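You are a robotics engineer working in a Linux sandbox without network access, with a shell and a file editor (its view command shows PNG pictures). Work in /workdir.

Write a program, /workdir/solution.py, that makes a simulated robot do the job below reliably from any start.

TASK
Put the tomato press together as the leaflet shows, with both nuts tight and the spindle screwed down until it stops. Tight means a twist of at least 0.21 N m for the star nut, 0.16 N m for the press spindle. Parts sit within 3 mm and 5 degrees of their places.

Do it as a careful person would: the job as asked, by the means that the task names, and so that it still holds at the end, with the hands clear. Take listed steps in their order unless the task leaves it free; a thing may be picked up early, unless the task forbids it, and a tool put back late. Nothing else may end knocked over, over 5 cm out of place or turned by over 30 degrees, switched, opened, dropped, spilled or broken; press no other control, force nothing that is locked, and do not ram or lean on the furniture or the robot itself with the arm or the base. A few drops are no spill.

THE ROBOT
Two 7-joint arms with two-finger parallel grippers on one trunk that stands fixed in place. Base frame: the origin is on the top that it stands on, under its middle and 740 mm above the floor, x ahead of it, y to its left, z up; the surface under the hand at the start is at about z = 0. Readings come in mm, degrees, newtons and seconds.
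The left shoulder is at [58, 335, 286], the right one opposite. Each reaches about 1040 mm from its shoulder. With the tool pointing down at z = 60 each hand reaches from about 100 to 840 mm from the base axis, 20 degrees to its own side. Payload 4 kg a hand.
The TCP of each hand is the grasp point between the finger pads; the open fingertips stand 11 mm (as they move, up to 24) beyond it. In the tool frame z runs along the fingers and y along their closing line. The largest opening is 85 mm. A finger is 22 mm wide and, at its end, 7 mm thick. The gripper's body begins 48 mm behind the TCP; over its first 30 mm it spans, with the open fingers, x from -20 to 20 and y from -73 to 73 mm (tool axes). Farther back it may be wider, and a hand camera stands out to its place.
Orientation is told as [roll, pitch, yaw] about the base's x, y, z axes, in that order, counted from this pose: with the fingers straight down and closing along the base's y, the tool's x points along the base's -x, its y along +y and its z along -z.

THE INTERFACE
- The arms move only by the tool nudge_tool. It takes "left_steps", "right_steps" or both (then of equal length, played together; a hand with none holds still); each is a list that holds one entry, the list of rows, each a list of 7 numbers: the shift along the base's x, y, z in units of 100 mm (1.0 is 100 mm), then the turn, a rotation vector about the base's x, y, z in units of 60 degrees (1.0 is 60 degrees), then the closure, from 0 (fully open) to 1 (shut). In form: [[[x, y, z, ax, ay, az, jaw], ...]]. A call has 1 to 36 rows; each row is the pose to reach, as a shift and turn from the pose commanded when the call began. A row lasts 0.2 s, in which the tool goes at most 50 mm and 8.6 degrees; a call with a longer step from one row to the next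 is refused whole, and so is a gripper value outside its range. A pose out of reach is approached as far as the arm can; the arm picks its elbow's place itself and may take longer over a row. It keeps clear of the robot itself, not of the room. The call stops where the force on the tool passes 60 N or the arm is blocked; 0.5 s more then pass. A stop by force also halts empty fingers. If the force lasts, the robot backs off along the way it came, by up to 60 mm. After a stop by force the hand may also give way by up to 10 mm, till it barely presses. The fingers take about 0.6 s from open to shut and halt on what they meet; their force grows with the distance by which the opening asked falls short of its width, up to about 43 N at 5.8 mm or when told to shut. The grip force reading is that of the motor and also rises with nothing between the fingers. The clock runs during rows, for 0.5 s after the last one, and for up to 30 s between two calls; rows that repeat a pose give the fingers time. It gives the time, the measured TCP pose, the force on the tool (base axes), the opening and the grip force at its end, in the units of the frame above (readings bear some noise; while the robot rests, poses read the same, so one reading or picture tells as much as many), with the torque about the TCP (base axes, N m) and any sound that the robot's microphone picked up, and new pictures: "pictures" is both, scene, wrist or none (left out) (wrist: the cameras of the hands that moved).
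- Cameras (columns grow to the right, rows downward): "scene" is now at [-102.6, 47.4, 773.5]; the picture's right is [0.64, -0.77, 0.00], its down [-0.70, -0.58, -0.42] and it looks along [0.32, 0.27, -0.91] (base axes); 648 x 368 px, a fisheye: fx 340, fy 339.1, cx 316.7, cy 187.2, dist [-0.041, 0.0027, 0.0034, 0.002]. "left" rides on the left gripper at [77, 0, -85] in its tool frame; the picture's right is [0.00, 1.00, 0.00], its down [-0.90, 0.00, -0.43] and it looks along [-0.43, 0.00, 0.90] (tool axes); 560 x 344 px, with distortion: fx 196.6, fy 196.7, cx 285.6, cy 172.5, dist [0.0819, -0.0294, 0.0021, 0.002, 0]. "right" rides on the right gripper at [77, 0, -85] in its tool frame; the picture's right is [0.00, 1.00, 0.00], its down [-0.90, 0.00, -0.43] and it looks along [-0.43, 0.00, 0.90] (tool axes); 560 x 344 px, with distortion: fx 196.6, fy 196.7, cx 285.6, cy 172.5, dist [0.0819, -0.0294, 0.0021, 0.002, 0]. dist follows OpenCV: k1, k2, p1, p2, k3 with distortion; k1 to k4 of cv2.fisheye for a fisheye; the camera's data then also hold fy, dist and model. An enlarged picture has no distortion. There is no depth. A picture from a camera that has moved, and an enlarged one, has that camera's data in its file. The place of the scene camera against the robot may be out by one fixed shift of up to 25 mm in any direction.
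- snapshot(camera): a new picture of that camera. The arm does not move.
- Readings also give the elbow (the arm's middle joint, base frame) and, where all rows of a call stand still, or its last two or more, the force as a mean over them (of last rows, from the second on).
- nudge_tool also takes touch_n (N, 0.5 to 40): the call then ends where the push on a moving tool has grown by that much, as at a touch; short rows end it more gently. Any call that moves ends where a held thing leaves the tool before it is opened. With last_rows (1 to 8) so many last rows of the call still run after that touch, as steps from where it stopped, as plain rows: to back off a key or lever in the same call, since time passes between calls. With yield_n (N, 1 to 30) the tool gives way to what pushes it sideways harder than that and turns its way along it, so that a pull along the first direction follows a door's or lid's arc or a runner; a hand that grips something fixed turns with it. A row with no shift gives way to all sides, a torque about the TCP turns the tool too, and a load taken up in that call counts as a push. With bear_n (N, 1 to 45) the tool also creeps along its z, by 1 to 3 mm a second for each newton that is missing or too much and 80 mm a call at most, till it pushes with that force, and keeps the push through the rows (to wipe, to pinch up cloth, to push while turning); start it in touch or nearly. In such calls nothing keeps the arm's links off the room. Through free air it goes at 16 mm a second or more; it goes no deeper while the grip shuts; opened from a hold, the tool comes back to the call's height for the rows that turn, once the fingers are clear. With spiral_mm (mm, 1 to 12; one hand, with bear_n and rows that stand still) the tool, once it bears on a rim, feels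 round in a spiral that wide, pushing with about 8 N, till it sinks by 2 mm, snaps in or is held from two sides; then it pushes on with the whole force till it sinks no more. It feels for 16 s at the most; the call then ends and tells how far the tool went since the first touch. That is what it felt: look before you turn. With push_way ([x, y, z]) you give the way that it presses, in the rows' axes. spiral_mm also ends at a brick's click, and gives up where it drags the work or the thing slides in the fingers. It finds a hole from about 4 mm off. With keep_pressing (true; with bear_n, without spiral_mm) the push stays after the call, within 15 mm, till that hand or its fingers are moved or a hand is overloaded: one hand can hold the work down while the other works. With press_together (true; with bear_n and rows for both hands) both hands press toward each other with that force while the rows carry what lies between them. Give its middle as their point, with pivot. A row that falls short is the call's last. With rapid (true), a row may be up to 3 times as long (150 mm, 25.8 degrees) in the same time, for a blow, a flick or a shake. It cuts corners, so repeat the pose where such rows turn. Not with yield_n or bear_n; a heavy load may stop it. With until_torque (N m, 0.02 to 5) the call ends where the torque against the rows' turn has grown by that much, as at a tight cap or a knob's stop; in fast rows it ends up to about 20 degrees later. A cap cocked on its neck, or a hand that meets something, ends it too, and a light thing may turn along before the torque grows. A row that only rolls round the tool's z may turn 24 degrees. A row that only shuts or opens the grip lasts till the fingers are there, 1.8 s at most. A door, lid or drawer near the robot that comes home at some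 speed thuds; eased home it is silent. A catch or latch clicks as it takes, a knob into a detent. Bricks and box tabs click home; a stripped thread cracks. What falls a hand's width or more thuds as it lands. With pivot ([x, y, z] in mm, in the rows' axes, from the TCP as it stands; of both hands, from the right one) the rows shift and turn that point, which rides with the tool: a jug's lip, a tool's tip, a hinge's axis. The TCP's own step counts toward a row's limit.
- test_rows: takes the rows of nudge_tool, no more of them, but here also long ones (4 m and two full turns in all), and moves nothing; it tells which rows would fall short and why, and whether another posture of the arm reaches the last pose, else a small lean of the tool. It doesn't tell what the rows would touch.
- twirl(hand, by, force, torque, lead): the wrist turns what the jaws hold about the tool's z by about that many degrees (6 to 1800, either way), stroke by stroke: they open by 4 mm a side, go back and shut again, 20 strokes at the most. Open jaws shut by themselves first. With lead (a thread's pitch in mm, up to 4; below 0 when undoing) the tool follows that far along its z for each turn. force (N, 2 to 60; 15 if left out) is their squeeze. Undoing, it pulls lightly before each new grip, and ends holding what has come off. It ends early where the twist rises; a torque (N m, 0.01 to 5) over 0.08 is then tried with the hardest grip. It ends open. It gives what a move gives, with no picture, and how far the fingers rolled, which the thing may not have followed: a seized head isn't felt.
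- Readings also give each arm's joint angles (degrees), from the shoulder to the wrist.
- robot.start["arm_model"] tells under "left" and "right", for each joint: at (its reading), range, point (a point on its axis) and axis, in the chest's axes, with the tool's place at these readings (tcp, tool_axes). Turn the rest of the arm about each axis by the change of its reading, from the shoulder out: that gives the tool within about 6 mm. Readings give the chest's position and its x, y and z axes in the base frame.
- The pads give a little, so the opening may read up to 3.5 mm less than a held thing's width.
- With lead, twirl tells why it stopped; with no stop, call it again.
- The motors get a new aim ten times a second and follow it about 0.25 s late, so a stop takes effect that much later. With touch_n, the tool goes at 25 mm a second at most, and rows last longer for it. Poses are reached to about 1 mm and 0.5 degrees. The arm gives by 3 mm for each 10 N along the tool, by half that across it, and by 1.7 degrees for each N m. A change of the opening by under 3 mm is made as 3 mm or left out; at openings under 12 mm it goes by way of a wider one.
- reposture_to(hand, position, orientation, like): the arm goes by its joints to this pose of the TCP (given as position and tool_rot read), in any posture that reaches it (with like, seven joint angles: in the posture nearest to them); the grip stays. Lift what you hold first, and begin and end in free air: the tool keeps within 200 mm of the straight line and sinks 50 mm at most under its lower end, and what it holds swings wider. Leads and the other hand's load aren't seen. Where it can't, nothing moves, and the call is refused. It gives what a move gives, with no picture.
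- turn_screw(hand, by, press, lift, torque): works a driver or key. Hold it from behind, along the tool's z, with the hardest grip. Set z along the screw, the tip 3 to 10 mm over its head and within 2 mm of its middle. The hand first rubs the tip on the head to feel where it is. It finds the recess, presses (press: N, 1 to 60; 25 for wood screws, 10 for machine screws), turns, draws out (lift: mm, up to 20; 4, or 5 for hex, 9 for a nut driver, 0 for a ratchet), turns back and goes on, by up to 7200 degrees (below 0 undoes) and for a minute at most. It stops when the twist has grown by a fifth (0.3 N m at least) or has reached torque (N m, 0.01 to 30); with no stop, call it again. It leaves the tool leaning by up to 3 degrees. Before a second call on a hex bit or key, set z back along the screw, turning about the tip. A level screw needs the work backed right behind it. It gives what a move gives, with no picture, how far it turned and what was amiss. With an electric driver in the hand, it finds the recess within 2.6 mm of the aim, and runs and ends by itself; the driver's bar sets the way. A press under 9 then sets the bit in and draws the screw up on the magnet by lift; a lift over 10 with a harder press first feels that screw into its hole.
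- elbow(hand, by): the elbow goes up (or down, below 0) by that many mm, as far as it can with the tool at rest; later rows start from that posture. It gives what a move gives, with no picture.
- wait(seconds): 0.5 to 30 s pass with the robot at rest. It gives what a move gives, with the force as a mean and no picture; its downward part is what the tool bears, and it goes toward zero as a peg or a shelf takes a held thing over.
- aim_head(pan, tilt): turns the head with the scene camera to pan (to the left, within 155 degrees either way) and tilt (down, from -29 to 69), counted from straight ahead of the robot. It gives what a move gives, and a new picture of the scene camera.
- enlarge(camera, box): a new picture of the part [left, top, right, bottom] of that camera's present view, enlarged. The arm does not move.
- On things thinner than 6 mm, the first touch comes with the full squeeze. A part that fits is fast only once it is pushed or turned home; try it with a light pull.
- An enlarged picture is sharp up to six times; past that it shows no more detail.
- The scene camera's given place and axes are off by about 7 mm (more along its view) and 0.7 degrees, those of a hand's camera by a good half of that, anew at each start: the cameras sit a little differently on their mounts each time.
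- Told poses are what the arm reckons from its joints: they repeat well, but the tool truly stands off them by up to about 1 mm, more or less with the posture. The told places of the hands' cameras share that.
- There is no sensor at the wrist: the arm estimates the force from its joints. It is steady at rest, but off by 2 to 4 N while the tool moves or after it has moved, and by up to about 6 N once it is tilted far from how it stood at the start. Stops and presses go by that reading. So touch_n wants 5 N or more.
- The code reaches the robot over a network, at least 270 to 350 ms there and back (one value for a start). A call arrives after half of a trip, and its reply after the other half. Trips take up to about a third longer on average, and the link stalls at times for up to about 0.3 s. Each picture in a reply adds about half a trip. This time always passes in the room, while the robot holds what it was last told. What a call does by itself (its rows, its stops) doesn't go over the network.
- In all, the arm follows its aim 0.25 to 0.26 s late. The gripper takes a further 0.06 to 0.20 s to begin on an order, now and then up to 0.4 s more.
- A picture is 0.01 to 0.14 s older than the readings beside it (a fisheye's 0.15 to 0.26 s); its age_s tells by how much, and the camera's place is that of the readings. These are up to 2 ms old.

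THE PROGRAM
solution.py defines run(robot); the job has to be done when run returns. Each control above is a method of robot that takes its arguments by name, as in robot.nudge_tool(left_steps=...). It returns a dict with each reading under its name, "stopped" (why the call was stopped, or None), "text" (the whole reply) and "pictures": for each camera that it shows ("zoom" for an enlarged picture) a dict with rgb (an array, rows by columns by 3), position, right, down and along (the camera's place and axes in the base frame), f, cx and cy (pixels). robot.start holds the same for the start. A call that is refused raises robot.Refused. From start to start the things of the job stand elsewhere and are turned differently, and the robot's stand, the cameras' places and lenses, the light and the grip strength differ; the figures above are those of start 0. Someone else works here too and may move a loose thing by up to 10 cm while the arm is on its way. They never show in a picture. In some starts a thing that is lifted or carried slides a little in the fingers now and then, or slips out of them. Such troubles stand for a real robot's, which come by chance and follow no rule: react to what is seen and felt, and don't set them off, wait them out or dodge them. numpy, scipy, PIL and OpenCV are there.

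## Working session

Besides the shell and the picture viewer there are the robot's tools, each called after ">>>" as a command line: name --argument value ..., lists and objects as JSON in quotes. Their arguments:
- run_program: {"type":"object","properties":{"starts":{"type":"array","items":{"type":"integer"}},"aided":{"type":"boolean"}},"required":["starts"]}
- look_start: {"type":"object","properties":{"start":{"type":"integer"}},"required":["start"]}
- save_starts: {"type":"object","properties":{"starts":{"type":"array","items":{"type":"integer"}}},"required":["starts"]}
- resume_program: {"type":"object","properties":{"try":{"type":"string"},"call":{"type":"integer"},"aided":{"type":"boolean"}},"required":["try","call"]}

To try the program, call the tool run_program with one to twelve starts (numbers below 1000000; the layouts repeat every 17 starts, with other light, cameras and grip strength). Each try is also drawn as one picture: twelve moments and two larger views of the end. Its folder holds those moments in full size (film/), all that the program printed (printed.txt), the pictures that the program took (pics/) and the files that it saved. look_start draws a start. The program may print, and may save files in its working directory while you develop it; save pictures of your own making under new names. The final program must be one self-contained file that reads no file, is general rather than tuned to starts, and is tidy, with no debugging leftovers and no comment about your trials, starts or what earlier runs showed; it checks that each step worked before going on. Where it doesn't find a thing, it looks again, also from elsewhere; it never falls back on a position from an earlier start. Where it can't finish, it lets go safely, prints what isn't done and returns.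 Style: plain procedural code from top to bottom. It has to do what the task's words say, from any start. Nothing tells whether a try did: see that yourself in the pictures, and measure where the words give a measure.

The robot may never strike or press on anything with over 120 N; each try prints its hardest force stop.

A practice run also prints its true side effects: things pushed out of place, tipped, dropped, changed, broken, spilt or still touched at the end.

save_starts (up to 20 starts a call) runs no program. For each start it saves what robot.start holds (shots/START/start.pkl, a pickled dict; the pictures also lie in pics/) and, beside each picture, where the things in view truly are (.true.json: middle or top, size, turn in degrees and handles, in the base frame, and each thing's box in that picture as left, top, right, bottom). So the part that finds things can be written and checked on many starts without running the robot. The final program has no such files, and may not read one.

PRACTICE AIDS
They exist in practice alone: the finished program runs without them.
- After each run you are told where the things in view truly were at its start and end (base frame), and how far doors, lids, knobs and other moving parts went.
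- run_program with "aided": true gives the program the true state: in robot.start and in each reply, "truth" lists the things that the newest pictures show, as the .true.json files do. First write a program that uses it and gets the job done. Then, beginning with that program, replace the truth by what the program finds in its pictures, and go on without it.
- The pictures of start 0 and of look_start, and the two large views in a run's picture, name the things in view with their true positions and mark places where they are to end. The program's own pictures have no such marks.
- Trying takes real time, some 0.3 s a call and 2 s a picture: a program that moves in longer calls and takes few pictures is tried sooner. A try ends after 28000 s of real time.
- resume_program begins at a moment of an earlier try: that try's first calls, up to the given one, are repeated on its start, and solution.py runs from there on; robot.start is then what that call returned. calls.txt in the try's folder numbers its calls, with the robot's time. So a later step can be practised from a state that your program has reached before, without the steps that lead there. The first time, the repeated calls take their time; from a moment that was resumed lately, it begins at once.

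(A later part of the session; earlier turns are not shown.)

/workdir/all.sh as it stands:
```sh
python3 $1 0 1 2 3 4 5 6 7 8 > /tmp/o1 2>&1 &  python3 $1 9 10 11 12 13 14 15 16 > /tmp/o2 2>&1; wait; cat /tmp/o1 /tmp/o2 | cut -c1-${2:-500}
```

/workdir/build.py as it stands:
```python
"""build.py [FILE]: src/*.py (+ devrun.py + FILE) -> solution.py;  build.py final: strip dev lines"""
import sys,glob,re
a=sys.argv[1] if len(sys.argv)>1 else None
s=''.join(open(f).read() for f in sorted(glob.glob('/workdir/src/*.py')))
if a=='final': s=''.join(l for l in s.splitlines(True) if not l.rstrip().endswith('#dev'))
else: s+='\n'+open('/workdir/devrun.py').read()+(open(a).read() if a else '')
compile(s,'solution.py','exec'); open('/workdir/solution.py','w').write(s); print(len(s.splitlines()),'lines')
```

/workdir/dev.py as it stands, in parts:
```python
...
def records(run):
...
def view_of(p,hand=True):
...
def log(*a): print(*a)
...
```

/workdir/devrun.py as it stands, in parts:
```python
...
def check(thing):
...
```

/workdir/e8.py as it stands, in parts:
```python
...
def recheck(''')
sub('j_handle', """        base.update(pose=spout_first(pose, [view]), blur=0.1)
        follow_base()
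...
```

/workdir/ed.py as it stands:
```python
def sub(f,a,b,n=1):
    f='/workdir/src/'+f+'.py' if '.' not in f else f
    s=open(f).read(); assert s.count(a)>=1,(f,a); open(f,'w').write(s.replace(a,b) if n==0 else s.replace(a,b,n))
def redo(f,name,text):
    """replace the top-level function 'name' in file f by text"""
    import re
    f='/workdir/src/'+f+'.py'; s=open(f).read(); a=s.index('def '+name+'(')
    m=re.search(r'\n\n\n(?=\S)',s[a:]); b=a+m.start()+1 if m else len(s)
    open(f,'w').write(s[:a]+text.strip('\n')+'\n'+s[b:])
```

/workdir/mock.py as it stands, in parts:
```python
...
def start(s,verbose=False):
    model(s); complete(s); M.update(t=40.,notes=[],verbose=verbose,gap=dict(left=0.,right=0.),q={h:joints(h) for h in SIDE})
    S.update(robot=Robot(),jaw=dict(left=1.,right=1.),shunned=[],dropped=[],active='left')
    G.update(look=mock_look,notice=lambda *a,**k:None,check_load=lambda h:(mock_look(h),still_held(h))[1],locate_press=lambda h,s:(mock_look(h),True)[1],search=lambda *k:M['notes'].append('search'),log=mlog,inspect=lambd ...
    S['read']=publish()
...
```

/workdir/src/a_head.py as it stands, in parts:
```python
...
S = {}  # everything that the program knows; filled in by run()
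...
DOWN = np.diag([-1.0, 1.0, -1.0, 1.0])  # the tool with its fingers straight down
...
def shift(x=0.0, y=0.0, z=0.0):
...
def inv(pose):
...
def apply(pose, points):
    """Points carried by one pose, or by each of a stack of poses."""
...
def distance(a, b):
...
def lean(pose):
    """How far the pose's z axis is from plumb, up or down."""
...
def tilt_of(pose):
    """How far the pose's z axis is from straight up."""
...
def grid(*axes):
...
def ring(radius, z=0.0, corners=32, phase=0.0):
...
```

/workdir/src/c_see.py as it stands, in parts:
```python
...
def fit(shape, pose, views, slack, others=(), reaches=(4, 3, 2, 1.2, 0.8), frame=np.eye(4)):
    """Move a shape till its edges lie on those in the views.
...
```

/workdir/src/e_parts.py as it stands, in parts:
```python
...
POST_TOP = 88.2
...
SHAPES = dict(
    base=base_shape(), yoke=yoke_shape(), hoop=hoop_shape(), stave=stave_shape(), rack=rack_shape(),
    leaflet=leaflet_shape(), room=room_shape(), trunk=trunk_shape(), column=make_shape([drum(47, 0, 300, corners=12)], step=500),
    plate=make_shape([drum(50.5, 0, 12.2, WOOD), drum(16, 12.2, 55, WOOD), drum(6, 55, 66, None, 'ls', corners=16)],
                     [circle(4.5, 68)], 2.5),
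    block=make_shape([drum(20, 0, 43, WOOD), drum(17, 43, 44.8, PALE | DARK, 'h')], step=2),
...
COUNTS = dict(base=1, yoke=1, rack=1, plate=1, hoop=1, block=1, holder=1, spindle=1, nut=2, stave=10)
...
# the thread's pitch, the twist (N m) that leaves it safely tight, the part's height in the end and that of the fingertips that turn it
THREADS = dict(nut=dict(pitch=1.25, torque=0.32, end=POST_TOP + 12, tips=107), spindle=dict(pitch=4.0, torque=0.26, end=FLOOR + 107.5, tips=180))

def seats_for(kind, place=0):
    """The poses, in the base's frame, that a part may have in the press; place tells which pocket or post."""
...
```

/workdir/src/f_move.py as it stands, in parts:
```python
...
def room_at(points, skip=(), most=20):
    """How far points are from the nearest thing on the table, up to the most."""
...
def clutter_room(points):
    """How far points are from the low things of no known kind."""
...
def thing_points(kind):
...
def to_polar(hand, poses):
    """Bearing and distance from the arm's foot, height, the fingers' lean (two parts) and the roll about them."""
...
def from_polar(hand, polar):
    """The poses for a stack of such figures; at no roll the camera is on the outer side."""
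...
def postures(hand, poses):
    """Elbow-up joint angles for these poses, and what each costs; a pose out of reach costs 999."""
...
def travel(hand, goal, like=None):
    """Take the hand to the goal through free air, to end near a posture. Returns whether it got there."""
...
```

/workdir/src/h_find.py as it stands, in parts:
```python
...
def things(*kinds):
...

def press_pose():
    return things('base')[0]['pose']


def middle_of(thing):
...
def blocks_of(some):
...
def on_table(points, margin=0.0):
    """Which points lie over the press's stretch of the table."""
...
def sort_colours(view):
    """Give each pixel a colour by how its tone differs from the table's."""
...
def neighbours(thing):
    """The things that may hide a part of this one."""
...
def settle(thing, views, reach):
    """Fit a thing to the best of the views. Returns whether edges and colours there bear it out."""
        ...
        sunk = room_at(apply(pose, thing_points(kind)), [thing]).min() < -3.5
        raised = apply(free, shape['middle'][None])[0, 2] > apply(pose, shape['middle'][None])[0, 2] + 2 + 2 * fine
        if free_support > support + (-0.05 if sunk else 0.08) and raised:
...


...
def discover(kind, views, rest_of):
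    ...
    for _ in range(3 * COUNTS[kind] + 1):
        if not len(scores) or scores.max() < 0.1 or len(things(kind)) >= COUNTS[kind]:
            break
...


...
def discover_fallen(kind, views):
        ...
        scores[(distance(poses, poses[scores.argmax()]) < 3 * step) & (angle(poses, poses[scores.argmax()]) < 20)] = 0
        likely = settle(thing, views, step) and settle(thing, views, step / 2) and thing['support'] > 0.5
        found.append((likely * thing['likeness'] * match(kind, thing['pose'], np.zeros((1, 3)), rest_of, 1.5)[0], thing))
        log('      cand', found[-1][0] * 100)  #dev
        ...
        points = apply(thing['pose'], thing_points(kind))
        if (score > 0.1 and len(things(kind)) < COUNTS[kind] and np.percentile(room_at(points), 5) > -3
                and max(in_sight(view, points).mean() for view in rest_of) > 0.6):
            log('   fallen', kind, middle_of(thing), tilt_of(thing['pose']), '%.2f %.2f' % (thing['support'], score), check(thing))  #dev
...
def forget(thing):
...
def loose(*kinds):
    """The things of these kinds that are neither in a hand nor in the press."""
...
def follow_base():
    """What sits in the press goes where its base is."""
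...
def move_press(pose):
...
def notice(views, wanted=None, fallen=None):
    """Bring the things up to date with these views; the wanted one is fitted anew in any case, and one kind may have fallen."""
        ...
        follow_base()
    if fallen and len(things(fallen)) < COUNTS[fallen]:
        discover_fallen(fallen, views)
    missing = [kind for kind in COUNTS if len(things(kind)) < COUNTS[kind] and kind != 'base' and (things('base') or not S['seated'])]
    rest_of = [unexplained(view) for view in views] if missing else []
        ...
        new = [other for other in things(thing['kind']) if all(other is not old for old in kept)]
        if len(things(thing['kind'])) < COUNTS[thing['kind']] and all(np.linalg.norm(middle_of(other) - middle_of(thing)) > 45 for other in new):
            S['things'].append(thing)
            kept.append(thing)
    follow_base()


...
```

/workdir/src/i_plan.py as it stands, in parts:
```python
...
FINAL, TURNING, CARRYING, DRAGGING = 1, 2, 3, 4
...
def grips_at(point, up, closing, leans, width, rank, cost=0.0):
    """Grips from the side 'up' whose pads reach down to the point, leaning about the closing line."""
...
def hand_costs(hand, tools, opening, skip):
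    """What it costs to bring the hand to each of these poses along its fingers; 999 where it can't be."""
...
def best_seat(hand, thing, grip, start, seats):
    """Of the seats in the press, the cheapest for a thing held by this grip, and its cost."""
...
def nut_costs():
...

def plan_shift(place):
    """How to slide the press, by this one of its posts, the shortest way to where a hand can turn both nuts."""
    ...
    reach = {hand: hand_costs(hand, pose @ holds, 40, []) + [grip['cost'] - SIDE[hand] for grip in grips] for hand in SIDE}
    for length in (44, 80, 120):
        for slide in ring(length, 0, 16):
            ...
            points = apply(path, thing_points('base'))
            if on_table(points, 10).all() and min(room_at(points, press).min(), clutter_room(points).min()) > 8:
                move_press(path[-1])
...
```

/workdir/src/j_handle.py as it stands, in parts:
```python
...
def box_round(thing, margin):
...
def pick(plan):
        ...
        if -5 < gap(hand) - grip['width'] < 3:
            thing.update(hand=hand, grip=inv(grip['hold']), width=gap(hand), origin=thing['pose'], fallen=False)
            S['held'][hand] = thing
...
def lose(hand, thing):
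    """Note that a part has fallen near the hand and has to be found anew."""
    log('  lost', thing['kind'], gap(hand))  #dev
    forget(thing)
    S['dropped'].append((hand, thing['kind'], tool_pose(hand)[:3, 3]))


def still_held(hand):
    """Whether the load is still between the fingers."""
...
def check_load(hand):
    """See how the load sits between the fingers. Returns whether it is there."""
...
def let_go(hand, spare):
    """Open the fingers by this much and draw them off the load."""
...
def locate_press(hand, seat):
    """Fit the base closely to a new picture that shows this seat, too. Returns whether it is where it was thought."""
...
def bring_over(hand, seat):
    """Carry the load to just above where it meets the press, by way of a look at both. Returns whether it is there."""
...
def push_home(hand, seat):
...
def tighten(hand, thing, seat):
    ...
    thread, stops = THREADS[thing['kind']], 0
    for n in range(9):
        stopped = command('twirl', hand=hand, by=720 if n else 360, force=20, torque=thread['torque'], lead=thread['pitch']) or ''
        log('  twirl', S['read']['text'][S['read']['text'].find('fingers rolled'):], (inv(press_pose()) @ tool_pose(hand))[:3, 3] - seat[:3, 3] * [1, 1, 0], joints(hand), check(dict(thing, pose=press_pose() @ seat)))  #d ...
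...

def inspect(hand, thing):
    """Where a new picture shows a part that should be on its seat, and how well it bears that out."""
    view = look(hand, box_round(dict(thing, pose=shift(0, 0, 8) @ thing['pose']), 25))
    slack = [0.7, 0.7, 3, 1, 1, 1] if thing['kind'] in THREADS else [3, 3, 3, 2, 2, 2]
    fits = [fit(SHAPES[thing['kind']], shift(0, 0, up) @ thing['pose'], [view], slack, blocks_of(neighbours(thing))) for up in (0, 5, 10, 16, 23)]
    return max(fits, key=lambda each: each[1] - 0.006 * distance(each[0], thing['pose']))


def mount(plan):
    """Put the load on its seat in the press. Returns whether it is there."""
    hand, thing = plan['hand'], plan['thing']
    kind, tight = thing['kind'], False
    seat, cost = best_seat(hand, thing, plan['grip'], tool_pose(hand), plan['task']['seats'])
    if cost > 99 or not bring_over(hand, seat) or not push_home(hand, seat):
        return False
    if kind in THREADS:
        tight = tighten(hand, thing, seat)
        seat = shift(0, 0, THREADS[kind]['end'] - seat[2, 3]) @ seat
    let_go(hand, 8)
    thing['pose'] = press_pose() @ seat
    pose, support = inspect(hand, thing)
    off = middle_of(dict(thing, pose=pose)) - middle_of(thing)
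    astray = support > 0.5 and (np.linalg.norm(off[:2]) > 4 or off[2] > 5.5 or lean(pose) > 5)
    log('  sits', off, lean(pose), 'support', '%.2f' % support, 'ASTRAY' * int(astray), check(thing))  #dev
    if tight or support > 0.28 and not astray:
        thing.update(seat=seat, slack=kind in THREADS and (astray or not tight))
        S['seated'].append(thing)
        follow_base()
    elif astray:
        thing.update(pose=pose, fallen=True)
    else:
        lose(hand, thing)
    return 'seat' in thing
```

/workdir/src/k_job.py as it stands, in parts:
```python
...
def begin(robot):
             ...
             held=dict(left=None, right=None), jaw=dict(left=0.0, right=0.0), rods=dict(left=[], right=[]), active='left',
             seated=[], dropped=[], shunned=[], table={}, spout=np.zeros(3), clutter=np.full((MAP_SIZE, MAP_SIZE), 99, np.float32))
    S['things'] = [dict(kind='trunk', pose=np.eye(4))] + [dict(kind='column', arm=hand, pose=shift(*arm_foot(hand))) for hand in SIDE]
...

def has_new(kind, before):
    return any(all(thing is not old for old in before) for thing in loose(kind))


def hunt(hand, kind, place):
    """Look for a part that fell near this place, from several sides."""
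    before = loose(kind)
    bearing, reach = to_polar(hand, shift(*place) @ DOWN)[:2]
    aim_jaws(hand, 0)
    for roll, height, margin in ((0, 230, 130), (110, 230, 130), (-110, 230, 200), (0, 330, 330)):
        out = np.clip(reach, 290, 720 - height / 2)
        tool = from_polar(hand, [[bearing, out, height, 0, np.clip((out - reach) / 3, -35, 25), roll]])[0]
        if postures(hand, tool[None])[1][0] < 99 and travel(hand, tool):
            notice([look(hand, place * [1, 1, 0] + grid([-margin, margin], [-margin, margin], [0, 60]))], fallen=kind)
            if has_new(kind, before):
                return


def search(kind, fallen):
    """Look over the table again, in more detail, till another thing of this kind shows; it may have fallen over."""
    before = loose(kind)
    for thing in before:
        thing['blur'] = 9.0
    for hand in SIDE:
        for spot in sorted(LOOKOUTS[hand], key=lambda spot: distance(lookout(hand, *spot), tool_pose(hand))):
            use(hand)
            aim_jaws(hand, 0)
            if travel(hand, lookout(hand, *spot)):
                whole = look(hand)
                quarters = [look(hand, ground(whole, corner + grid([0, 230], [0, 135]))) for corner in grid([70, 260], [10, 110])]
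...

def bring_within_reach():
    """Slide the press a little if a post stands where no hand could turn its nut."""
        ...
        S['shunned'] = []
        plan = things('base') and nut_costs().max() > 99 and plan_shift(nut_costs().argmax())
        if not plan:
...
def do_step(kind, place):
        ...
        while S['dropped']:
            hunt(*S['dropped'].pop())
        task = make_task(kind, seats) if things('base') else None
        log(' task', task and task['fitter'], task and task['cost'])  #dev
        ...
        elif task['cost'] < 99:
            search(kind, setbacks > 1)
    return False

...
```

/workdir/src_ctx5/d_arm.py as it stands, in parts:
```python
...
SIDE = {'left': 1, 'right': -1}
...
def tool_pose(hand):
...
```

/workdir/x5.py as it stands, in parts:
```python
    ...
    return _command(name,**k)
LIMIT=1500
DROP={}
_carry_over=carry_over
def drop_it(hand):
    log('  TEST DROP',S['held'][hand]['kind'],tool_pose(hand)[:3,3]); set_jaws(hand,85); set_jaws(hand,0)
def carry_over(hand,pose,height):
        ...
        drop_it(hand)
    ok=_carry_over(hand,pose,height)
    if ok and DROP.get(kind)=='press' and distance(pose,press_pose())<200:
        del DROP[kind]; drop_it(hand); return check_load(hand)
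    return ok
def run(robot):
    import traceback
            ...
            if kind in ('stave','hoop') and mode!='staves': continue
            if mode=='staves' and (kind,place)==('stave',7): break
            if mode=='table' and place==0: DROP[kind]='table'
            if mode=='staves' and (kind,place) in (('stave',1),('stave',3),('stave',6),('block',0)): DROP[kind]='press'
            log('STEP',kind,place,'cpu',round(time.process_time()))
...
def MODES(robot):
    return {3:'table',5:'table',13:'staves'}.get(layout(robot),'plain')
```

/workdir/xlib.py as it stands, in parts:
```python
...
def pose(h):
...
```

View /workdir/pics/a.png

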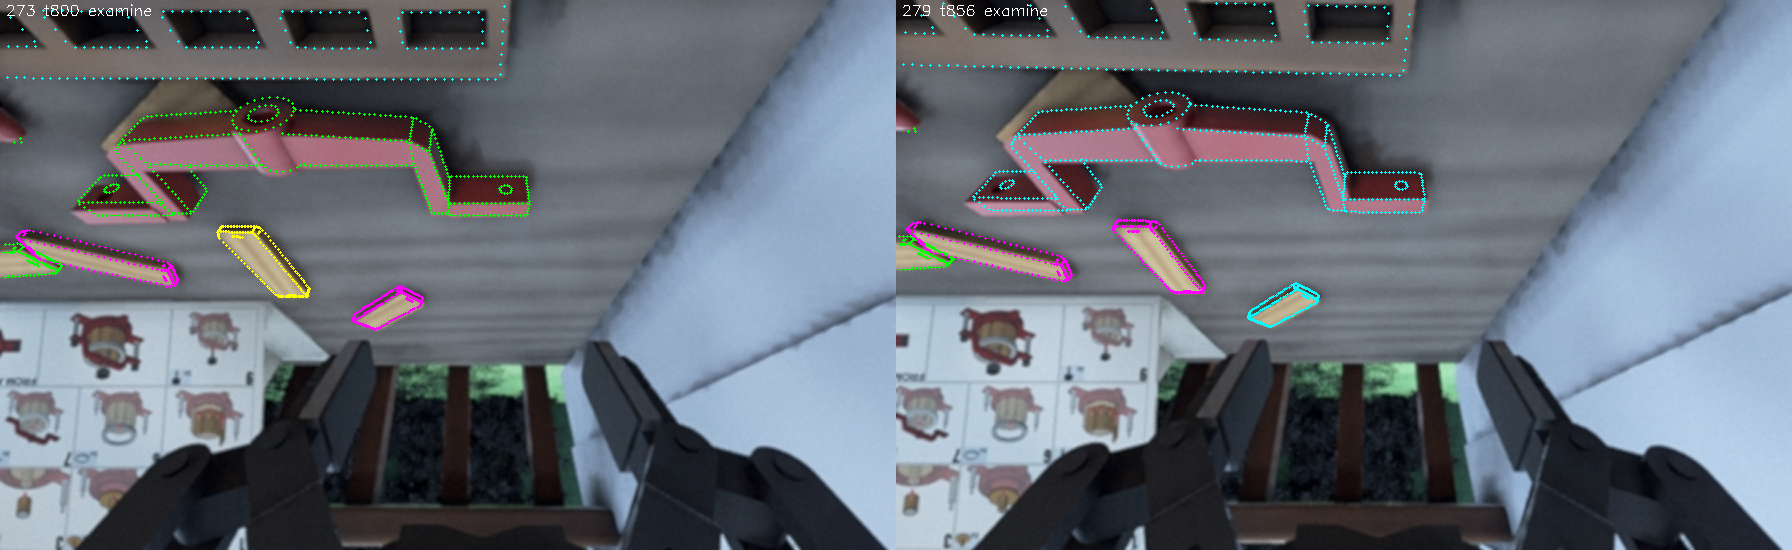

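```bash
cd /workdir; cat > t55.py <<'E'
from t47 import *
restore('015_start6',70)
base=things('base')[0]; pose=base['pose']; press=[base]+S['seated']; print(pose.round(2))
post = seats_for('nut', 0)[0, :3, 3] * [1, 1, 0] + 62 * Z
grips = [grip for closing in ring(1.0, 0, 12)[:6] for grip in grips_at(post, Z, closing, [0, 15, -15, 30, -30], 18, DRAGGING)]
holds = np.array([grip['pose'] for grip in grips])
for hand in SIDE:
    c=hand_costs(hand,pose@holds,40,[]); print(hand,c[c<99].round(1),[lean(h).round() for h in holds[c<99]])
for length in (44,80):
    for slide in ring(length,0,16)[:7]:
        path = np.array([shift(*part * slide) @ pose for part in (0.25, 0.5, 0.75, 1)])
        points = apply(path, thing_points('base'))
        r=(on_table(points, 10).all(), room_at(points, press).min().round(1), clutter_room(points).min().round(1))
        move_press(path[-1]); c=nut_costs(); move_press(pose)
        print(slide[:2].round(),r,c.round(1))
E
python3 t55.py
```

```text
[[ -1.    -0.03   0.   274.68]
 [  0.03  -1.    -0.   483.57]
 [  0.    -0.     1.     0.  ]
 [  0.     0.     0.     1.  ]]
left [1.6 0.9 0.5 1.2 1.3 1.  0.7 1.4 1.  0.8 1.3 0.9 0.6 1.5 1.3 0.9 0.5] [np.float64(15.0), np.float64(15.0), np.float64(30.0), np.float64(15.0), np.float64(30.0), np.float64(15.0), np.float64(30.0), np.float64(30.0), np.float64(30.0), np.float64(30.0), np.float64(30.0), np.float64(15.0), np.float64(30.0), np.float64(15.0), np.float64(30.0), np.float64(15.0), np.float64(30.0)]
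right [0.1 0.1] [np.float64(30.0), np.float64(30.0)]
[44.  0.] (np.True_, np.float32(20.0), np.float64(99.0)) [999.9   0. ]
[41. 17.] (np.True_, np.float32(6.5), np.float64(99.0)) [1.8 0. ]
[31. 31.] (np.True_, np.float32(-1.5), np.float64(99.0)) [1.7 0.1]
[17. 41.] (np.True_, np.float32(-2.2), np.float64(99.0)) [1.6 0.1]
[ 0. 44.] (np.True_, np.float32(-2.2), np.float64(99.0)) [1.7 0. ]
[-17.  41.] (np.True_, np.float32(-2.2), np.float64(99.0)) [1.8 0. ]
[-31.  31.] (np.True_, np.float32(-2.2), np.float64(99.0)) [999.9   0.1]
[80.  0.] (np.True_, np.float32(-6.8), np.float64(99.0)) [1.6 0. ]
[74. 31.] (np.True_, np.float32(-4.0), np.float64(99.0)) [1.4 0. ]
[57. 57.] (np.True_, np.float32(-4.0), np.float64(99.0)) [1.4 0.1]
[31. 74.] (np.True_, np.float32(-3.8), np.float64(99.0)) [1.3 0. ]
[ 0. 80.] (np.True_, np.float32(-2.2), np.float64(99.0)) [1.4 0. ]
[-31.  74.] (np.True_, np.float32(-2.2), np.float64(99.0)) [1.5 0. ]
[-57.  57.] (np.True_, np.float32(-2.2), np.float64(99.0)) [1.7 0.2]
```

```bash
cd /workdir; python3 - <<'E'
from ed import *
# slide
sub('i_plan','def plan_shift(place):','def plan_shift(place, lengths):')
sub('i_plan','for length in (44, 80, 120):','for length in lengths:')
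sub('i_plan','clutter_room(points).min()) > 8:','clutter_room(points).min()) > 4:')
# threads
sub('e_parts','end=POST_TOP + 12, tips=107','end=POST_TOP + 12, tips=110')
sub('j_handle',"for n in range(9):\n        stopped = command('twirl', hand=hand, by=720 if n else 360,","for _ in range(14):\n        stopped = command('twirl', hand=hand, by=400,")
# finding
sub('h_find',"raised = apply(free, shape['middle'][None])[0, 2] > apply(pose, shape['middle'][None])[0, 2] + 2 + 2 * fine",
 "raised = apply(free - pose, shape['middle'][None])[0, 2] > (2 + 2 * fine) * min(1, 55 / shape['radius'])")
sub('h_find','''def press_pose():''','''def lacking(kind):
    """Whether a thing of this kind is still to be found. One for which no plan could be made may be a mistake."""
    return sum(not thing.get('doubted') for thing in things(kind)) < COUNTS[kind]


def press_pose():''')
sub('h_find',"scores.max() < 0.1 or len(things(kind)) >= COUNTS[kind]:","scores.max() < 0.1 or not lacking(kind):")
sub('h_find',"thing['support'] > 0.5\n","thing['support'] > 0.58\n")
sub('h_find',"if (score > 0.1 and len(things(kind)) < COUNTS[kind] and np.percentile(room_at(points), 5) > -3\n                and max(","if (score > 0.14 and lacking(kind) and np.percentile(room_at(points), 5) > -3\n                and max(")
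sub('h_find',"if fallen and len(things(fallen)) < COUNTS[fallen]:","if fallen and lacking(fallen):")
sub('h_find',"for kind in COUNTS if len(things(kind)) < COUNTS[kind] and kind","for kind in COUNTS if lacking(kind) and kind")
sub('h_find',"if len(things(thing['kind'])) < COUNTS[thing['kind']] and all(","if lacking(thing['kind']) and all(")
sub('h_find',"""            kept.append(thing)
    follow_base()""","""            kept.append(thing)
    S['things'] = [thing for thing in S['things'] if not thing.get('doubted') or lacking(thing['kind'])]
    follow_base()""")
sub('j_handle',"origin=thing['pose'], fallen=False)","origin=thing['pose'], fallen=False, doubted=False)")
sub('j_handle',"    forget(thing)\n    S['dropped'].append","    forget(thing)\n    S['fallen'].add(thing['kind'])\n    S['dropped'].append")
redo('j_handle','inspect','''
def inspect(hand, thing):
    """Where a new picture shows a part that should be on its seat, how well it bears that out, and whether that is off the seat."""
    view = look(hand, box_round(dict(thing, pose=shift(0, 0, 8) @ thing['pose']), 25))
    slack = [0.7, 0.7, 3, 1, 1, 1] if thing['kind'] in THREADS else [3, 3, 3, 2, 2, 2]
    fits = [fit(SHAPES[thing['kind']], shift(0, 0, up) @ thing['pose'], [view], slack, blocks_of(neighbours(thing))) for up in (0, 5, 10, 16, 23)]
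    pose, support = max(fits, key=lambda each: each[1] - 0.006 * distance(each[0], thing['pose']))
    off = middle_of(dict(thing, pose=pose)) - middle_of(thing)
    log('  sits', off, lean(pose), 'support', '%.2f' % support, check(thing))  #dev
    return pose, support, support > 0.5 and (np.linalg.norm(off[:2]) > 4 or off[2] > 5.5 or lean(pose) > 5)


def note_seated(thing, seat, slack=False):
    thing.update(seat=seat, slack=slack)
    S['seated'].append(thing)
    follow_base()
''')
redo('j_handle','mount','''
def mount(plan):
    """Put the load on its seat in the press. Returns whether it is there."""
    hand, thing = plan['hand'], plan['thing']
    kind, tight = thing['kind'], False
    seat, cost = best_seat(hand, thing, plan['grip'], tool_pose(hand), plan['task']['seats'])
    if cost > 99:
        return False
    if not bring_over(hand, seat) or not push_home(hand, seat):
        if S['held'][hand]:
            S['dropped'].append((hand, kind, tool_pose(hand)[:3, 3]))  # another part may have fallen in its way
        return False
    if kind in THREADS:
        tight = tighten(hand, thing, seat)
        seat = shift(0, 0, THREADS[kind]['end'] - seat[2, 3]) @ seat
    let_go(hand, 8)
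    if kind in THREADS:
        locate_press(hand, seat)
    thing['pose'] = press_pose() @ seat if things('base') else thing['pose']
    pose, support, astray = inspect(hand, thing)
    if tight or support > 0.28 and not astray:
        note_seated(thing, seat, kind in THREADS and (astray or not tight))
    elif astray:
        thing.update(pose=pose, fallen=True)
    else:
        lose(hand, thing)
    return 'seat' in thing
''')
redo('k_job','has_new','''
def has_new(kind, before):
    return any(all(thing is not old for old in before) for thing in loose(kind))


def go_to_see(hand, place, roll=0, height=230):
    """Take the empty hand to where its camera looks down on this place. Returns whether it got there."""
    bearing, reach = to_polar(hand, shift(*place) @ DOWN)[:2]
    out = np.clip(reach, 290, 720 - height / 2)
    tool = from_polar(hand, [[bearing, out, height, 0, np.clip((out - reach) / 3, -35, 25), roll]])[0]
    aim_jaws(hand, 0)
    return postures(hand, tool[None])[1][0] < 99 and travel(hand, tool)


def fell_into_place(hand, kind, place, seat):
    """Whether a part that fell at this place has ended on its seat."""
    if kind in THREADS or not things('base') or np.linalg.norm(apply(inv(press_pose() @ seat), place[None])[0, :2]) > 70:
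        return False
    if not go_to_see(hand, (press_pose() @ seat)[:3, 3]) or not locate_press(hand, seat):
        return False
    thing = dict(kind=kind, pose=press_pose() @ seat)
    for other in loose(kind):
        if np.linalg.norm(middle_of(other) - middle_of(thing)) < 60:
            forget(other)
    _, support, astray = inspect(hand, thing)
    if support > 0.6 and not astray:
        note_seated(thing, seat)
    return 'seat' in thing
''')
redo('k_job','hunt','''
def hunt(hand, kind, place):
    """Look for a part that fell near this place, from several sides."""
    before = loose(kind)
    for roll, height, margin in ((0, 230, 130), (110, 230, 130), (-110, 230, 200), (0, 330, 330)):
        if go_to_see(hand, place, roll, height):
            notice([look(hand, place * [1, 1, 0] + grid([-margin, margin], [-margin, margin], [0, 60]))], fallen=kind)
            if has_new(kind, before) or not lacking(kind):
                return
''')
sub('k_job',"""    for thing in before:
        thing['blur'] = 9.0""","""    for thing in before:
        thing.update(blur=9.0, doubted=True)""")
sub('k_job',"def bring_within_reach():","def bring_within_reach(lengths):")
sub('k_job',"plan_shift(nut_costs().argmax())","plan_shift(nut_costs().argmax(), lengths)")
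sub('k_job',"        bring_within_reach()","        bring_within_reach([44] if kind == 'plate' else [44, 80, 120])")
sub('k_job',"""            hunt(*S['dropped'].pop())
""","""            hand, dropped, where = S['dropped'].pop()
            if dropped == kind and fell_into_place(hand, kind, where, seats[0]):
                return True
            hunt(hand, dropped, where)
""")
sub('k_job',"""            search(kind, setbacks > 1)
""","""            search(kind, setbacks > 1 or kind in S['fallen'])
        else:
            hunt(S['active'], kind, (press_pose() @ seats[0])[:3, 3])
""")
sub('k_job',"seated=[], dropped=[],","seated=[], dropped=[], fallen=set(),")
sub('mock.py',"shunned=[],dropped=[],","shunned=[],dropped=[],fallen=set(),")
sub('mock.py',"inspect=lambda h,t:(t['pose'],1.)","inspect=lambda h,t:(t['pose'],1.,False)")
sub('x5.py',"set_jaws(hand,85); set_jaws(hand,0)","set_jaws(hand,85); set_jaws(hand,0); still_held(hand)")
sub('x5.py',"        drop_it(hand)\n    ok","        drop_it(hand); return False\n    ok")
sub('x5.py',"drop_it(hand); return check_load(hand)","drop_it(hand); return False")
E
cat > t56.py <<'E'
from t47 import *
import dev
G=vars(dev)
# seat hypothesis on stored pictures: occupied vs empty pockets
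for run,ts in (('015_start13',(464,1502,1480,250,140)),):
    R=records(run)
    for t in ts:
        i=min((i for i in range(len(R)) if R[i]['tag']=='hunt'),key=lambda i:abs(R[i]['t']-t)); p=restore(run,R[i]['t']); v=view_of(R[i]); G['look']=lambda *a:v; G['log']=lambda *a:None
        S['things']=[x for x in S['things'] if not(x['kind']=='stave' and x.get('fallen'))]
        out=[]
        for pl in range(10):
            seat=seats_for('stave',pl)[0]; th=dict(kind='stave',pose=press_pose()@seat)
            if any(distance(x['pose'],th['pose'])<5 for x in S['seated']): out.append('S'); continue
            pose,s,a=inspect('left',th); out.append('%.2f%s'%(s,'a'*int(a)))
        print(R[i]['t'],out,[(k,'%.2f'%inspect('left',dict(kind=k,pose=press_pose()@seats_for(k)[0]))[1]) for k in ('block','hoop','yoke')])
R=records('015_start5')
for t in (800,856):
    i=min((i for i in range(len(R)) if R[i]['tag']=='examine'),key=lambda i:abs(R[i]['t']-t)); p=restore('015_start5',R[i]['t']); v=view_of(R[i]); sort_colours(v)
    th=things('yoke')[0]; print(settle(th,[v],6),th['support'],middle_of(th),tilt_of(th['pose']),th['pose'][2,0])
E
python3 t56.py
```

```text
Traceback (most recent call last):
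  File "/workdir/t56.py", line 14, in <module>
    pose,s,a=inspect('left',th); out.append('%.2f%s'%(s,'a'*int(a)))
             ~~~~~~~^^^^^^^^^^^
  File "/workdir/src/j_handle.py", line 292, in inspect
    log('  sits', off, lean(pose), 'support', '%.2f' % support, check(thing))  #dev
                                                                ^^^^^
NameError: name 'check' is not defined. Did you mean: 'recheck'?
```

```bash
cd /workdir; sed -i "s/^G=vars(dev)/G=vars(dev); G['check']=lambda t:''/" t56.py; python3 t56.py
```

```text
463.8 ['S', 'S', 'S', '0.92', '0.41', '0.53', '0.43', '0.49', '0.47', '0.32'] [('block', '0.83'), ('hoop', '0.30'), ('yoke', '0.23')]
1502.4 ['S', 'S', 'S', '0.90', 'S', 'S', '0.86a', '0.42', '0.45', '0.66'] [('block', '0.85'), ('hoop', '0.38'), ('yoke', '0.31')]
1479.7 ['S', 'S', 'S', '1.00a', 'S', 'S', '0.86', '0.50', '0.53a', '0.37'] [('block', '0.85'), ('hoop', '0.35'), ('yoke', '0.22')]
250.4 ['S', '0.00', '0.00', '0.00', '0.00', '0.00', '0.69a', '0.56', '0.74a', '0.87a'] [('block', '0.00'), ('hoop', '0.57'), ('yoke', '0.36')]
140.4 ['0.32', '0.23', '0.13', '0.18', '0.25', '0.40', '0.53a', '0.24', '0.42', '0.31'] [('block', '0.74'), ('hoop', '0.20'), ('yoke', '0.15')]
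True 0.6594059405940594 [313.93 843.74  18.08] 88.77716150489786 0.026364672085400928
True 0.6693386773547094 [314.01 843.63  17.78] 88.74246560179519 0.028090608514327126
```

```bash
cd /workdir; python3 - <<'E'
from ed import *
sub('k_job',"if support > 0.6 and not astray:","if support > 0.72 and not astray:")
sub('x5.py',"            if mode=='staves' and (kind,place)==('stave',7): break","            if mode=='staves' and (kind,place)==('stave',5) or (kind,place)==('nut',1): break")
sub('x5.py',"(('stave',1),('stave',3),('stave',6),('block',0)): DROP[kind]='press'","(('stave',1),('stave',2),('stave',3),('stave',4),('plate',0)): DROP[kind]='press'")
sub('x5.py',"""    ok=_carry_over(hand,pose,height)
    if ok and DROP.get(kind)=='press' and distance(pose,press_pose())<200:
        del DROP[kind]; drop_it(hand); return False""","""    ok=_carry_over(hand,pose,height)
    if ok and DROP.get(kind)=='press' and distance(pose,press_pose())<200 and height>128 or ok and kind=='plate' and DROP.get(kind)=='press':
        S['nd']=S.get('nd',0)+1
        play(hand,line(tool_pose(hand),shift(*[(0,0,0),(25,15,0),(0,0,0),(-20,30,0),(50,-40,0),(-40,-10,0)][S['nd']%6])@tool_pose(hand)))
        del DROP[kind]; drop_it(hand); return False""")
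sub('x5.py',"{3:'table',5:'table',13:'staves'}","{9:'table',12:'table',1:'table',14:'staves'}")
sub('x5.py',"LIMIT=1500","LIMIT=1100")
E
sh all.sh t34.py 330; python3 build.py x5.py
```

```text
0 cpu 37 t 1286 rep 41 pl57/pL1/pL bl33 st31 st65 st58 st57 st83/sL2/sL1/sL st55 st56 st59 st81/sL2/sL1/sL st111/drag/drag/drag/sL1/sL ho55/hL1/hL yo56/yL1/yL nu119 nu114 sp155
1 cpu 17 t 1256 rep 27 pl48 bl27 st30 st31 st58 st74/sL2/sL1/sL st82/sL2/sL1/sL st83/sL2/sL1/sL st81/sL2/sL1/sL st85/sL2/sL1/sL st83/sL2/sL1/sL st66 ho27 yo26 nu165/nL1/nL1/nL nu107 sp141
2 cpu 16 t 1258 rep 50 pl52 bl75/bR1/bL st32 st95/sL2/sL1/sL st54 st65 st93/sL2/sL1/sL st64 st57 st59 st60/sL1/sL/short4 st57 ho62/hL1/hL yo30 nu110 nu106 sp145
3 cpu 22 t 1282 rep 24 pl71/pR1/pL bl23 st33 st57 st55 st78/sL2/sL1/sL st63 st75/sL2/sL1/sL st78/sL2/sL1/sL st55 st129/yL1/sL2/sL1/sL st73/drag/sL1/sL ho28 yo33 nu139/nL1/nL nu110 sp141
4 cpu 23 t 1476 rep 93 pl115/pR1/pL bl121/bR1/bL st42 st78 st86/sL2/sL1/sL st81/sL2/sL1/sL st64 st67 st57 st83/sL2/sL1/sL st63 st89/sL2/sL1/sL ho79/hL/hL yo27 nu116 nu109 sp160
5 cpu 17 t 1233 rep 29 pl36 bl29 st67 st59 st63 st52 st64 st90/sL2/sL1/sL st54 st78/sL2/sL1/sL st63 st102/yL1/sL2/sL1/sL ho27 yo27 nu117 nu120 sp144
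6 cpu 17 t 1245 rep 21 pl47/shift[41. 17.]/pL bl49/bL1/bL st58 st60 st61 st59 st54 st56 st78/sL2/sL1/sL st87/sL2/sL1/sL st57 st76/sL2/sL1/sL ho30 yo27 nu139/nL1/nL nu111 sp153
7 cpu 30 t 1323 rep 47 pl48 bl27 st66 st82/sL2/sL1/sL st58 st59 st76/sL2/sL1/sL st66 st63 st125/yL1/sL2/sL1/sL st116/drag/sL2/sL1/sL st72/drag/sL1/sL ho56/hL1/hL yo27 nu120 nu110 sp111
8 cpu 15 t 1122 rep 27 pl28 bl30 st27 st28 st60 st53 st78/sL2/sL1/sL st55 st63 st61 st80/sL2/sL1/sL st67 ho28 yo27 nu142/nL1/nL nu111 sp146
9 cpu 16 t 1187 rep 33 pl31 bl24 st31 st59 st63 st61 st89/sL2/sL1/sL st83/sL2/sL1/sL st58 st74/sL2/sL1/sL st60 st62 ho56/hL1/hL yo38 nu111 nu106 sp141
10 cpu 17 t 1034 rep 21 pl31 bl28 st39 st29 st26 st27 st30 st55 st73/sL2/sL1/sL st58 st57 st74/drag/sL1/sL ho56/hL1/hL yo27 nu110 nu118 sp156
11 cpu 17 t 1231 rep 35 pl34 bl28 st57 st56 st83/sL2/sL1/sL st56 st57 st68 st61 st88/sL2/sL1/sL st63 st77/drag/sL1/sL ho59/hL1/hL yo26 nu117 nu120 sp142
12 cpu 18 t 1246 rep 33 pl29 bl32 st68 st62 st56 st58 st69 st83/sL2/sL1/sL st54 st53 st109/yL1/sL2/sL1/sL st58 ho60/hL1/hL yo27 nu130/nL1/nL nu108 sp151
13 cpu 18 t 1259 rep 30 pl38 bl41 st53 st56 st77/sL2/sL1/sL st75/sL2/sL1/sL st62 st72/sL2/sL1/sL st80/sL2/sL1/sL st55 st60 st73/drag/sL1/sL ho32 yo59/yL1/yL nu124 nu123 sp138
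14 cpu 20 t 1147 rep 28 pl30 bl28 st61 st61 st58 st76/sL2/sL1/sL st67 st87/sL2/sL1/sL st80/sL2/sL1/sL st80/sL2/sL1/sL st59 st75/drag/sL1/sL ho56/hL1/hL yo27 nu113 nu0/search/search/search/searchFAIL[] sp148
15 cpu 17 t 1265 rep 44 pl49 bl72/bR1/bL st67 st56 st54 st57 st88/sL2/sL1/sL st79/sL2/sL1/sL st75/sL2/sL1/sL st59 st60 st85/drag/sL1/sL ho28 yo27 nu148/nR1/nL nu110 sp111
16 cpu 16 t 1244 rep 34 pl28 bl70/bL1/bL st35 st28 st55 st55 st85/sL2/sL1/sL st66 st79/sL2/sL1/sL st77/sL2/sL1/sL st83/sL2/sL1/sL st59 ho29 yo26 nu160/nR1/nL nu120 sp149
2334 lines
```

>>> run_program --starts '[6,9,12,1,14]' --aided true

```text
start 6: the program ran to its end; ended at 718 s after 248 calls; force stops 0; side effects: none; picture: runs/016_start6/film.png
truly, at the start (base frame, mm): press base middle [274.0, 492.0, 56.0], turned 178.0 degrees; basket stave middle [-4.0, 862.0, 5.0], turned -70.0 degrees; basket stave middle [120.0, 782.0, 5.0], turned -149.0 degrees; basket stave middle [36.0, 658.0, 5.0], turned 48.0 degrees; basket stave middle [129.0, 945.0, 5.0], turned 1.0 degrees; basket stave middle [103.0, 884.0, 10.0], turned 20.0 degrees; basket stave middle [491.0, 832.0, 5.0], turned 162.0 degrees; basket stave middle [266.0, 942.0, 5.0], turned 76.0 degrees; basket stave middle [242.0, 642.0, 5.0], turned 79.0 degrees; basket stave middle [427.0, 675.0, 5.0], turned 173.0 degrees; basket stave middle [32.0, 511.0, 5.0], turned 149.0 degrees; pressing plate middle [149.0, 13.0, 34.0], turned 141.0 degrees; thrust block middle [40.0, 201.0, 23.0], turned 168.0 degrees; basket hoop middle [286.0, 283.0, 8.0], turned -98.0 degrees; press yoke middle [355.0, 770.0, 32.0], turned -90.0 degrees; star nut middle [130.0, 271.0, 11.0], turned 109.0 degrees
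truly, at the end (base frame, mm): press base middle [308.0, 497.0, 56.0], turned 175.0 degrees; basket stave middle [-4.0, 862.0, 5.0], turned -70.0 degrees; basket stave middle [120.0, 782.0, 5.0], turned -149.0 degrees; basket stave middle [36.0, 658.0, 5.0], turned 48.0 degrees; basket stave middle [129.0, 945.0, 5.0], turned 1.0 degrees; basket stave middle [103.0, 884.0, 10.0], turned 20.0 degrees; basket stave middle [491.0, 832.0, 5.0], turned 162.0 degrees; basket stave middle [266.0, 942.0, 5.0], turned 76.0 degrees; basket stave middle [242.0, 642.0, 5.0], turned 79.0 degrees; basket stave middle [427.0, 675.0, 5.0], turned 173.0 degrees; basket stave middle [32.0, 511.0, 5.0], turned 149.0 degrees; pressing plate middle [307.0, 487.0, 52.0], turned -14.0 degrees; thrust block middle [307.0, 487.0, 98.0], turned -62.0 degrees; basket hoop middle [286.0, 283.0, 8.0], turned -98.0 degrees; press yoke middle [308.0, 486.0, 120.0], turned -5.0 degrees; star nut middle [512.0, 192.0, 11.0], turned 110.0 degrees

start 9: the program ran to its end; ended at 882 s after 289 calls; force stops 0; side effects: none; picture: runs/016_start9/film.png
truly, at the start (base frame, mm): press base middle [266.0, 590.0, 56.0], turned -90.0 degrees; basket stave middle [46.0, 789.0, 5.0], turned -178.0 degrees; basket stave middle [286.0, 830.0, 50.0], turned -87.0 degrees; basket stave middle [198.0, 1130.0, 5.0], turned 21.0 degrees; basket stave middle [107.0, 921.0, 11.0], turned -114.0 degrees; basket stave middle [30.0, 1000.0, 5.0], turned -134.0 degrees; basket stave middle [131.0, 969.0, 5.0], turned -157.0 degrees; basket stave middle [315.0, 831.0, 5.0], turned -12.0 degrees; basket stave middle [420.0, 672.0, 5.0], turned -101.0 degrees; basket stave middle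 [111.0, 873.0, 5.0], turned 86.0 degrees; basket stave middle [99.0, 629.0, 5.0], turned 61.0 degrees; pressing plate middle [164.0, 151.0, 34.0], turned -47.0 degrees; thrust block middle [406.0, 390.0, 23.0], turned 50.0 degrees; basket hoop middle [198.0, 336.0, 8.0], turned -94.0 degrees; press yoke middle [476.0, 969.0, 32.0], turned -62.0 degrees; star nut middle [412.0, 508.0, 11.0], turned -51.0 degrees
truly, at the end (base frame, mm): press base middle [266.0, 589.0, 56.0], turned -90.0 degrees; basket stave middle [55.0, 789.0, 5.0], turned 176.0 degrees; basket stave middle [286.0, 830.0, 50.0], turned -87.0 degrees; basket stave middle [198.0, 1130.0, 5.0], turned 21.0 degrees; basket stave middle [107.0, 921.0, 11.0], turned -114.0 degrees; basket stave middle [30.0, 1000.0, 5.0], turned -134.0 degrees; basket stave middle [131.0, 969.0, 5.0], turned -157.0 degrees; basket stave middle [315.0, 831.0, 5.0], turned -12.0 degrees; basket stave middle [420.0, 672.0, 5.0], turned -101.0 degrees; basket stave middle [111.0, 873.0, 5.0], turned 86.0 degrees; basket stave middle [107.0, 627.0, 5.0], turned 59.0 degrees; pressing plate middle [276.0, 589.0, 52.0], turned 38.0 degrees; thrust block middle [276.0, 589.0, 98.0], turned 69.0 degrees; basket hoop middle [198.0, 336.0, 8.0], turned -94.0 degrees; press yoke middle [277.0, 588.0, 120.0], turned -90.0 degrees; star nut middle [275.0, 454.0, 111.0], turned -67.0 degrees

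start 12: the program ran to its end; ended at 715 s after 244 calls; force stops 0; side effects: none; picture: runs/016_start12/film.png
truly, at the start (base frame, mm): press base middle [266.0, 590.0, 56.0], turned -90.0 degrees; basket stave middle [396.0, 845.0, 5.0], turned 18.0 degrees; basket stave middle [77.0, 875.0, 5.0], turned 70.0 degrees; basket stave middle [252.0, 1087.0, 5.0], turned -80.0 degrees; basket stave middle [102.0, 657.0, 5.0], turned -68.0 degrees; basket stave middle [361.0, 1004.0, 17.0], turned -90.0 degrees; basket stave middle [139.0, 998.0, 5.0], turned -174.0 degrees; basket stave middle [307.0, 827.0, 5.0], turned -1.0 degrees; basket stave middle [60.0, 764.0, 5.0], turned 110.0 degrees; basket stave middle [576.0, 794.0, 5.0], turned -105.0 degrees; basket stave middle [100.0, 814.0, 5.0], turned -94.0 degrees; pressing plate middle [202.0, 92.0, 34.0], turned 91.0 degrees; thrust block middle [356.0, 162.0, 23.0], turned -51.0 degrees; basket hoop middle [224.0, 330.0, 8.0], turned -92.0 degrees; press yoke middle [355.0, 870.0, 32.0], turned -90.0 degrees; star nut middle [52.0, 445.0, 11.0], turned 84.0 degrees
truly, at the end (base frame, mm): press base middle [266.0, 590.0, 56.0], turned -90.0 degrees; basket stave middle [363.0, 115.0, 5.0], turned -80.0 degrees; basket stave middle [77.0, 875.0, 5.0], turned 70.0 degrees; basket stave middle [252.0, 1087.0, 5.0], turned -80.0 degrees; basket stave middle [102.0, 657.0, 5.0], turned -68.0 degrees; basket stave middle [511.0, 193.0, 50.0], turned 160.0 degrees; basket stave middle [139.0, 998.0, 5.0], turned -174.0 degrees; basket stave middle [307.0, 827.0, 5.0], turned -1.0 degrees; basket stave middle [60.0, 764.0, 5.0], turned 110.0 degrees; basket stave middle [576.0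, 794.0, 5.0], turned -105.0 degrees; basket stave middle [100.0, 814.0, 5.0], turned -94.0 degrees; pressing plate middle [276.0, 590.0, 52.0], turned -158.0 degrees; thrust block middle [276.0, 589.0, 98.0], turned 46.0 degrees; basket hoop middle [224.0, 330.0, 8.0], turned -92.0 degrees; press yoke middle [276.0, 591.0, 120.0], turned 90.0 degrees; star nut middle [103.0, 489.0, 14.0], turned 88.0 degrees

start 1: the program ran to its end; ended at 735 s after 253 calls; force stops 0; side effects: none; picture: runs/016_start1/film.png
truly, at the start (base frame, mm): press base middle [393.0, 300.0, 56.0], turned -135.0 degrees; basket stave middle [479.0, 619.0, 5.0], turned 123.0 degrees; basket stave middle [702.0, 701.0, 5.0], turned -124.0 degrees; basket stave middle [573.0, 428.0, 50.0], turned -70.0 degrees; basket stave middle [766.0, 370.0, 5.0], turned -11.0 degrees; basket stave middle [675.0, 524.0, 50.0], turned -98.0 degrees; basket stave middle [706.0, 415.0, 5.0], turned -94.0 degrees; basket stave middle [746.0, 450.0, 5.0], turned 89.0 degrees; basket stave middle [522.0, 233.0, 5.0], turned 127.0 degrees; basket stave middle [346.0, 504.0, 5.0], turned 23.0 degrees; basket stave middle [716.0, 390.0, 14.0], turned 168.0 degrees; pressing plate middle [-77.0, 125.0, 34.0], turned -62.0 degrees; thrust block middle [192.0, -138.0, 23.0], turned 167.0 degrees; basket hoop middle [187.0, 147.0, 8.0], turned -137.0 degrees; press yoke middle [654.0, 435.0, 32.0], turned -135.0 degrees; star nut middle [100.0, -8.0, 11.0], turned 48.0 degrees
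truly, at the end (base frame, mm): press base middle [393.0, 299.0, 56.0], turned -135.0 degrees; basket stave middle [479.0, 619.0, 5.0], turned 123.0 degrees; basket stave middle [702.0, 701.0, 5.0], turned -124.0 degrees; basket stave middle [573.0, 428.0, 50.0], turned -70.0 degrees; basket stave middle [766.0, 370.0, 5.0], turned -11.0 degrees; basket stave middle [675.0, 524.0, 50.0], turned -98.0 degrees; basket stave middle [706.0, 415.0, 5.0], turned -94.0 degrees; basket stave middle [746.0, 450.0, 5.0], turned 89.0 degrees; basket stave middle [522.0, 233.0, 5.0], turned 127.0 degrees; basket stave middle [346.0, 504.0, 5.0], turned 23.0 degrees; basket stave middle [716.0, 390.0, 14.0], turned 168.0 degrees; pressing plate middle [399.0, 292.0, 52.0], turned 56.0 degrees; thrust block middle [399.0, 291.0, 98.0], turned 169.0 degrees; basket hoop middle [187.0, 147.0, 8.0], turned -137.0 degrees; press yoke middle [400.0, 292.0, 120.0], turned -135.0 degrees; star nut middle [304.0, 198.0, 111.0], turned 92.0 degrees

start 14: the program ran to its end; ended at 619 s after 193 calls; force stops 0; side effects: press nut1 on the floor; picture: runs/016_start14/film.png
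truly, at the start (base frame, mm): press base middle [266.0, 590.0, 56.0], turned -90.0 degrees; basket stave middle [236.0, 786.0, 31.0], turned 9.0 degrees; basket stave middle [270.0, 1133.0, 5.0], turned 42.0 degrees; basket stave middle [409.0, 744.0, 5.0], turned -135.0 degrees; basket stave middle [412.0, 664.0, 5.0], turned -103.0 degrees; basket stave middle [399.0, 899.0, 5.0], turned -10.0 degrees; basket stave middle [73.0, 970.0, 5.0], turned 10.0 degrees; basket stave middle [134.0, 1030.0, 5.0], turned -15.0 degrees; basket stave middle [112.0, 653.0, 5.0], turned 110.0 degrees; basket stave middle [106.0, 465.0, 5.0], turned -152.0 degrees; basket stave middle [152.0, 853.0, 5.0], turned -2.0 degrees; pressing plate middle [146.0, 176.0, 34.0], turned 171.0 degrees; thrust block middle [356.0, 158.0, 23.0], turned -59.0 degrees; basket hoop middle [240.0, 330.0, 8.0], turned -90.0 degrees; press yoke middle [326.0, 909.0, 32.0], turned -91.0 degrees; star nut middle [425.0, 444.0, 11.0], turned -40.0 degrees
truly, at the end (base frame, mm): press base middle [266.0, 590.0, 56.0], turned -90.0 degrees; basket stave middle [236.0, 786.0, 31.0], turned 9.0 degrees; basket stave middle [270.0, 1133.0, 5.0], turned 42.0 degrees; basket stave middle [409.0, 744.0, 5.0], turned -135.0 degrees; basket stave middle [412.0, 664.0, 5.0], turned -103.0 degrees; basket stave middle [434.0, 895.0, 5.0], turned -9.0 degrees; basket stave middle [73.0, 970.0, 5.0], turned 10.0 degrees; basket stave middle [134.0, 1030.0, 5.0], turned -15.0 degrees; basket stave middle [112.0, 653.0, 5.0], turned 110.0 degrees; basket stave middle [106.0, 465.0, 5.0], turned -152.0 degrees; basket stave middle [152.0, 853.0, 5.0], turned -2.0 degrees; pressing plate middle [276.0, 589.0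, 52.0], turned -86.0 degrees; thrust block middle [276.0, 589.0, 98.0], turned 56.0 degrees; basket hoop middle [240.0, 330.0, 8.0], turned -90.0 degrees; press yoke middle [276.0, 590.0, 120.0], turned -90.0 degrees; star nut middle [276.0, 455.0, 111.0], turned 117.0 degrees
```

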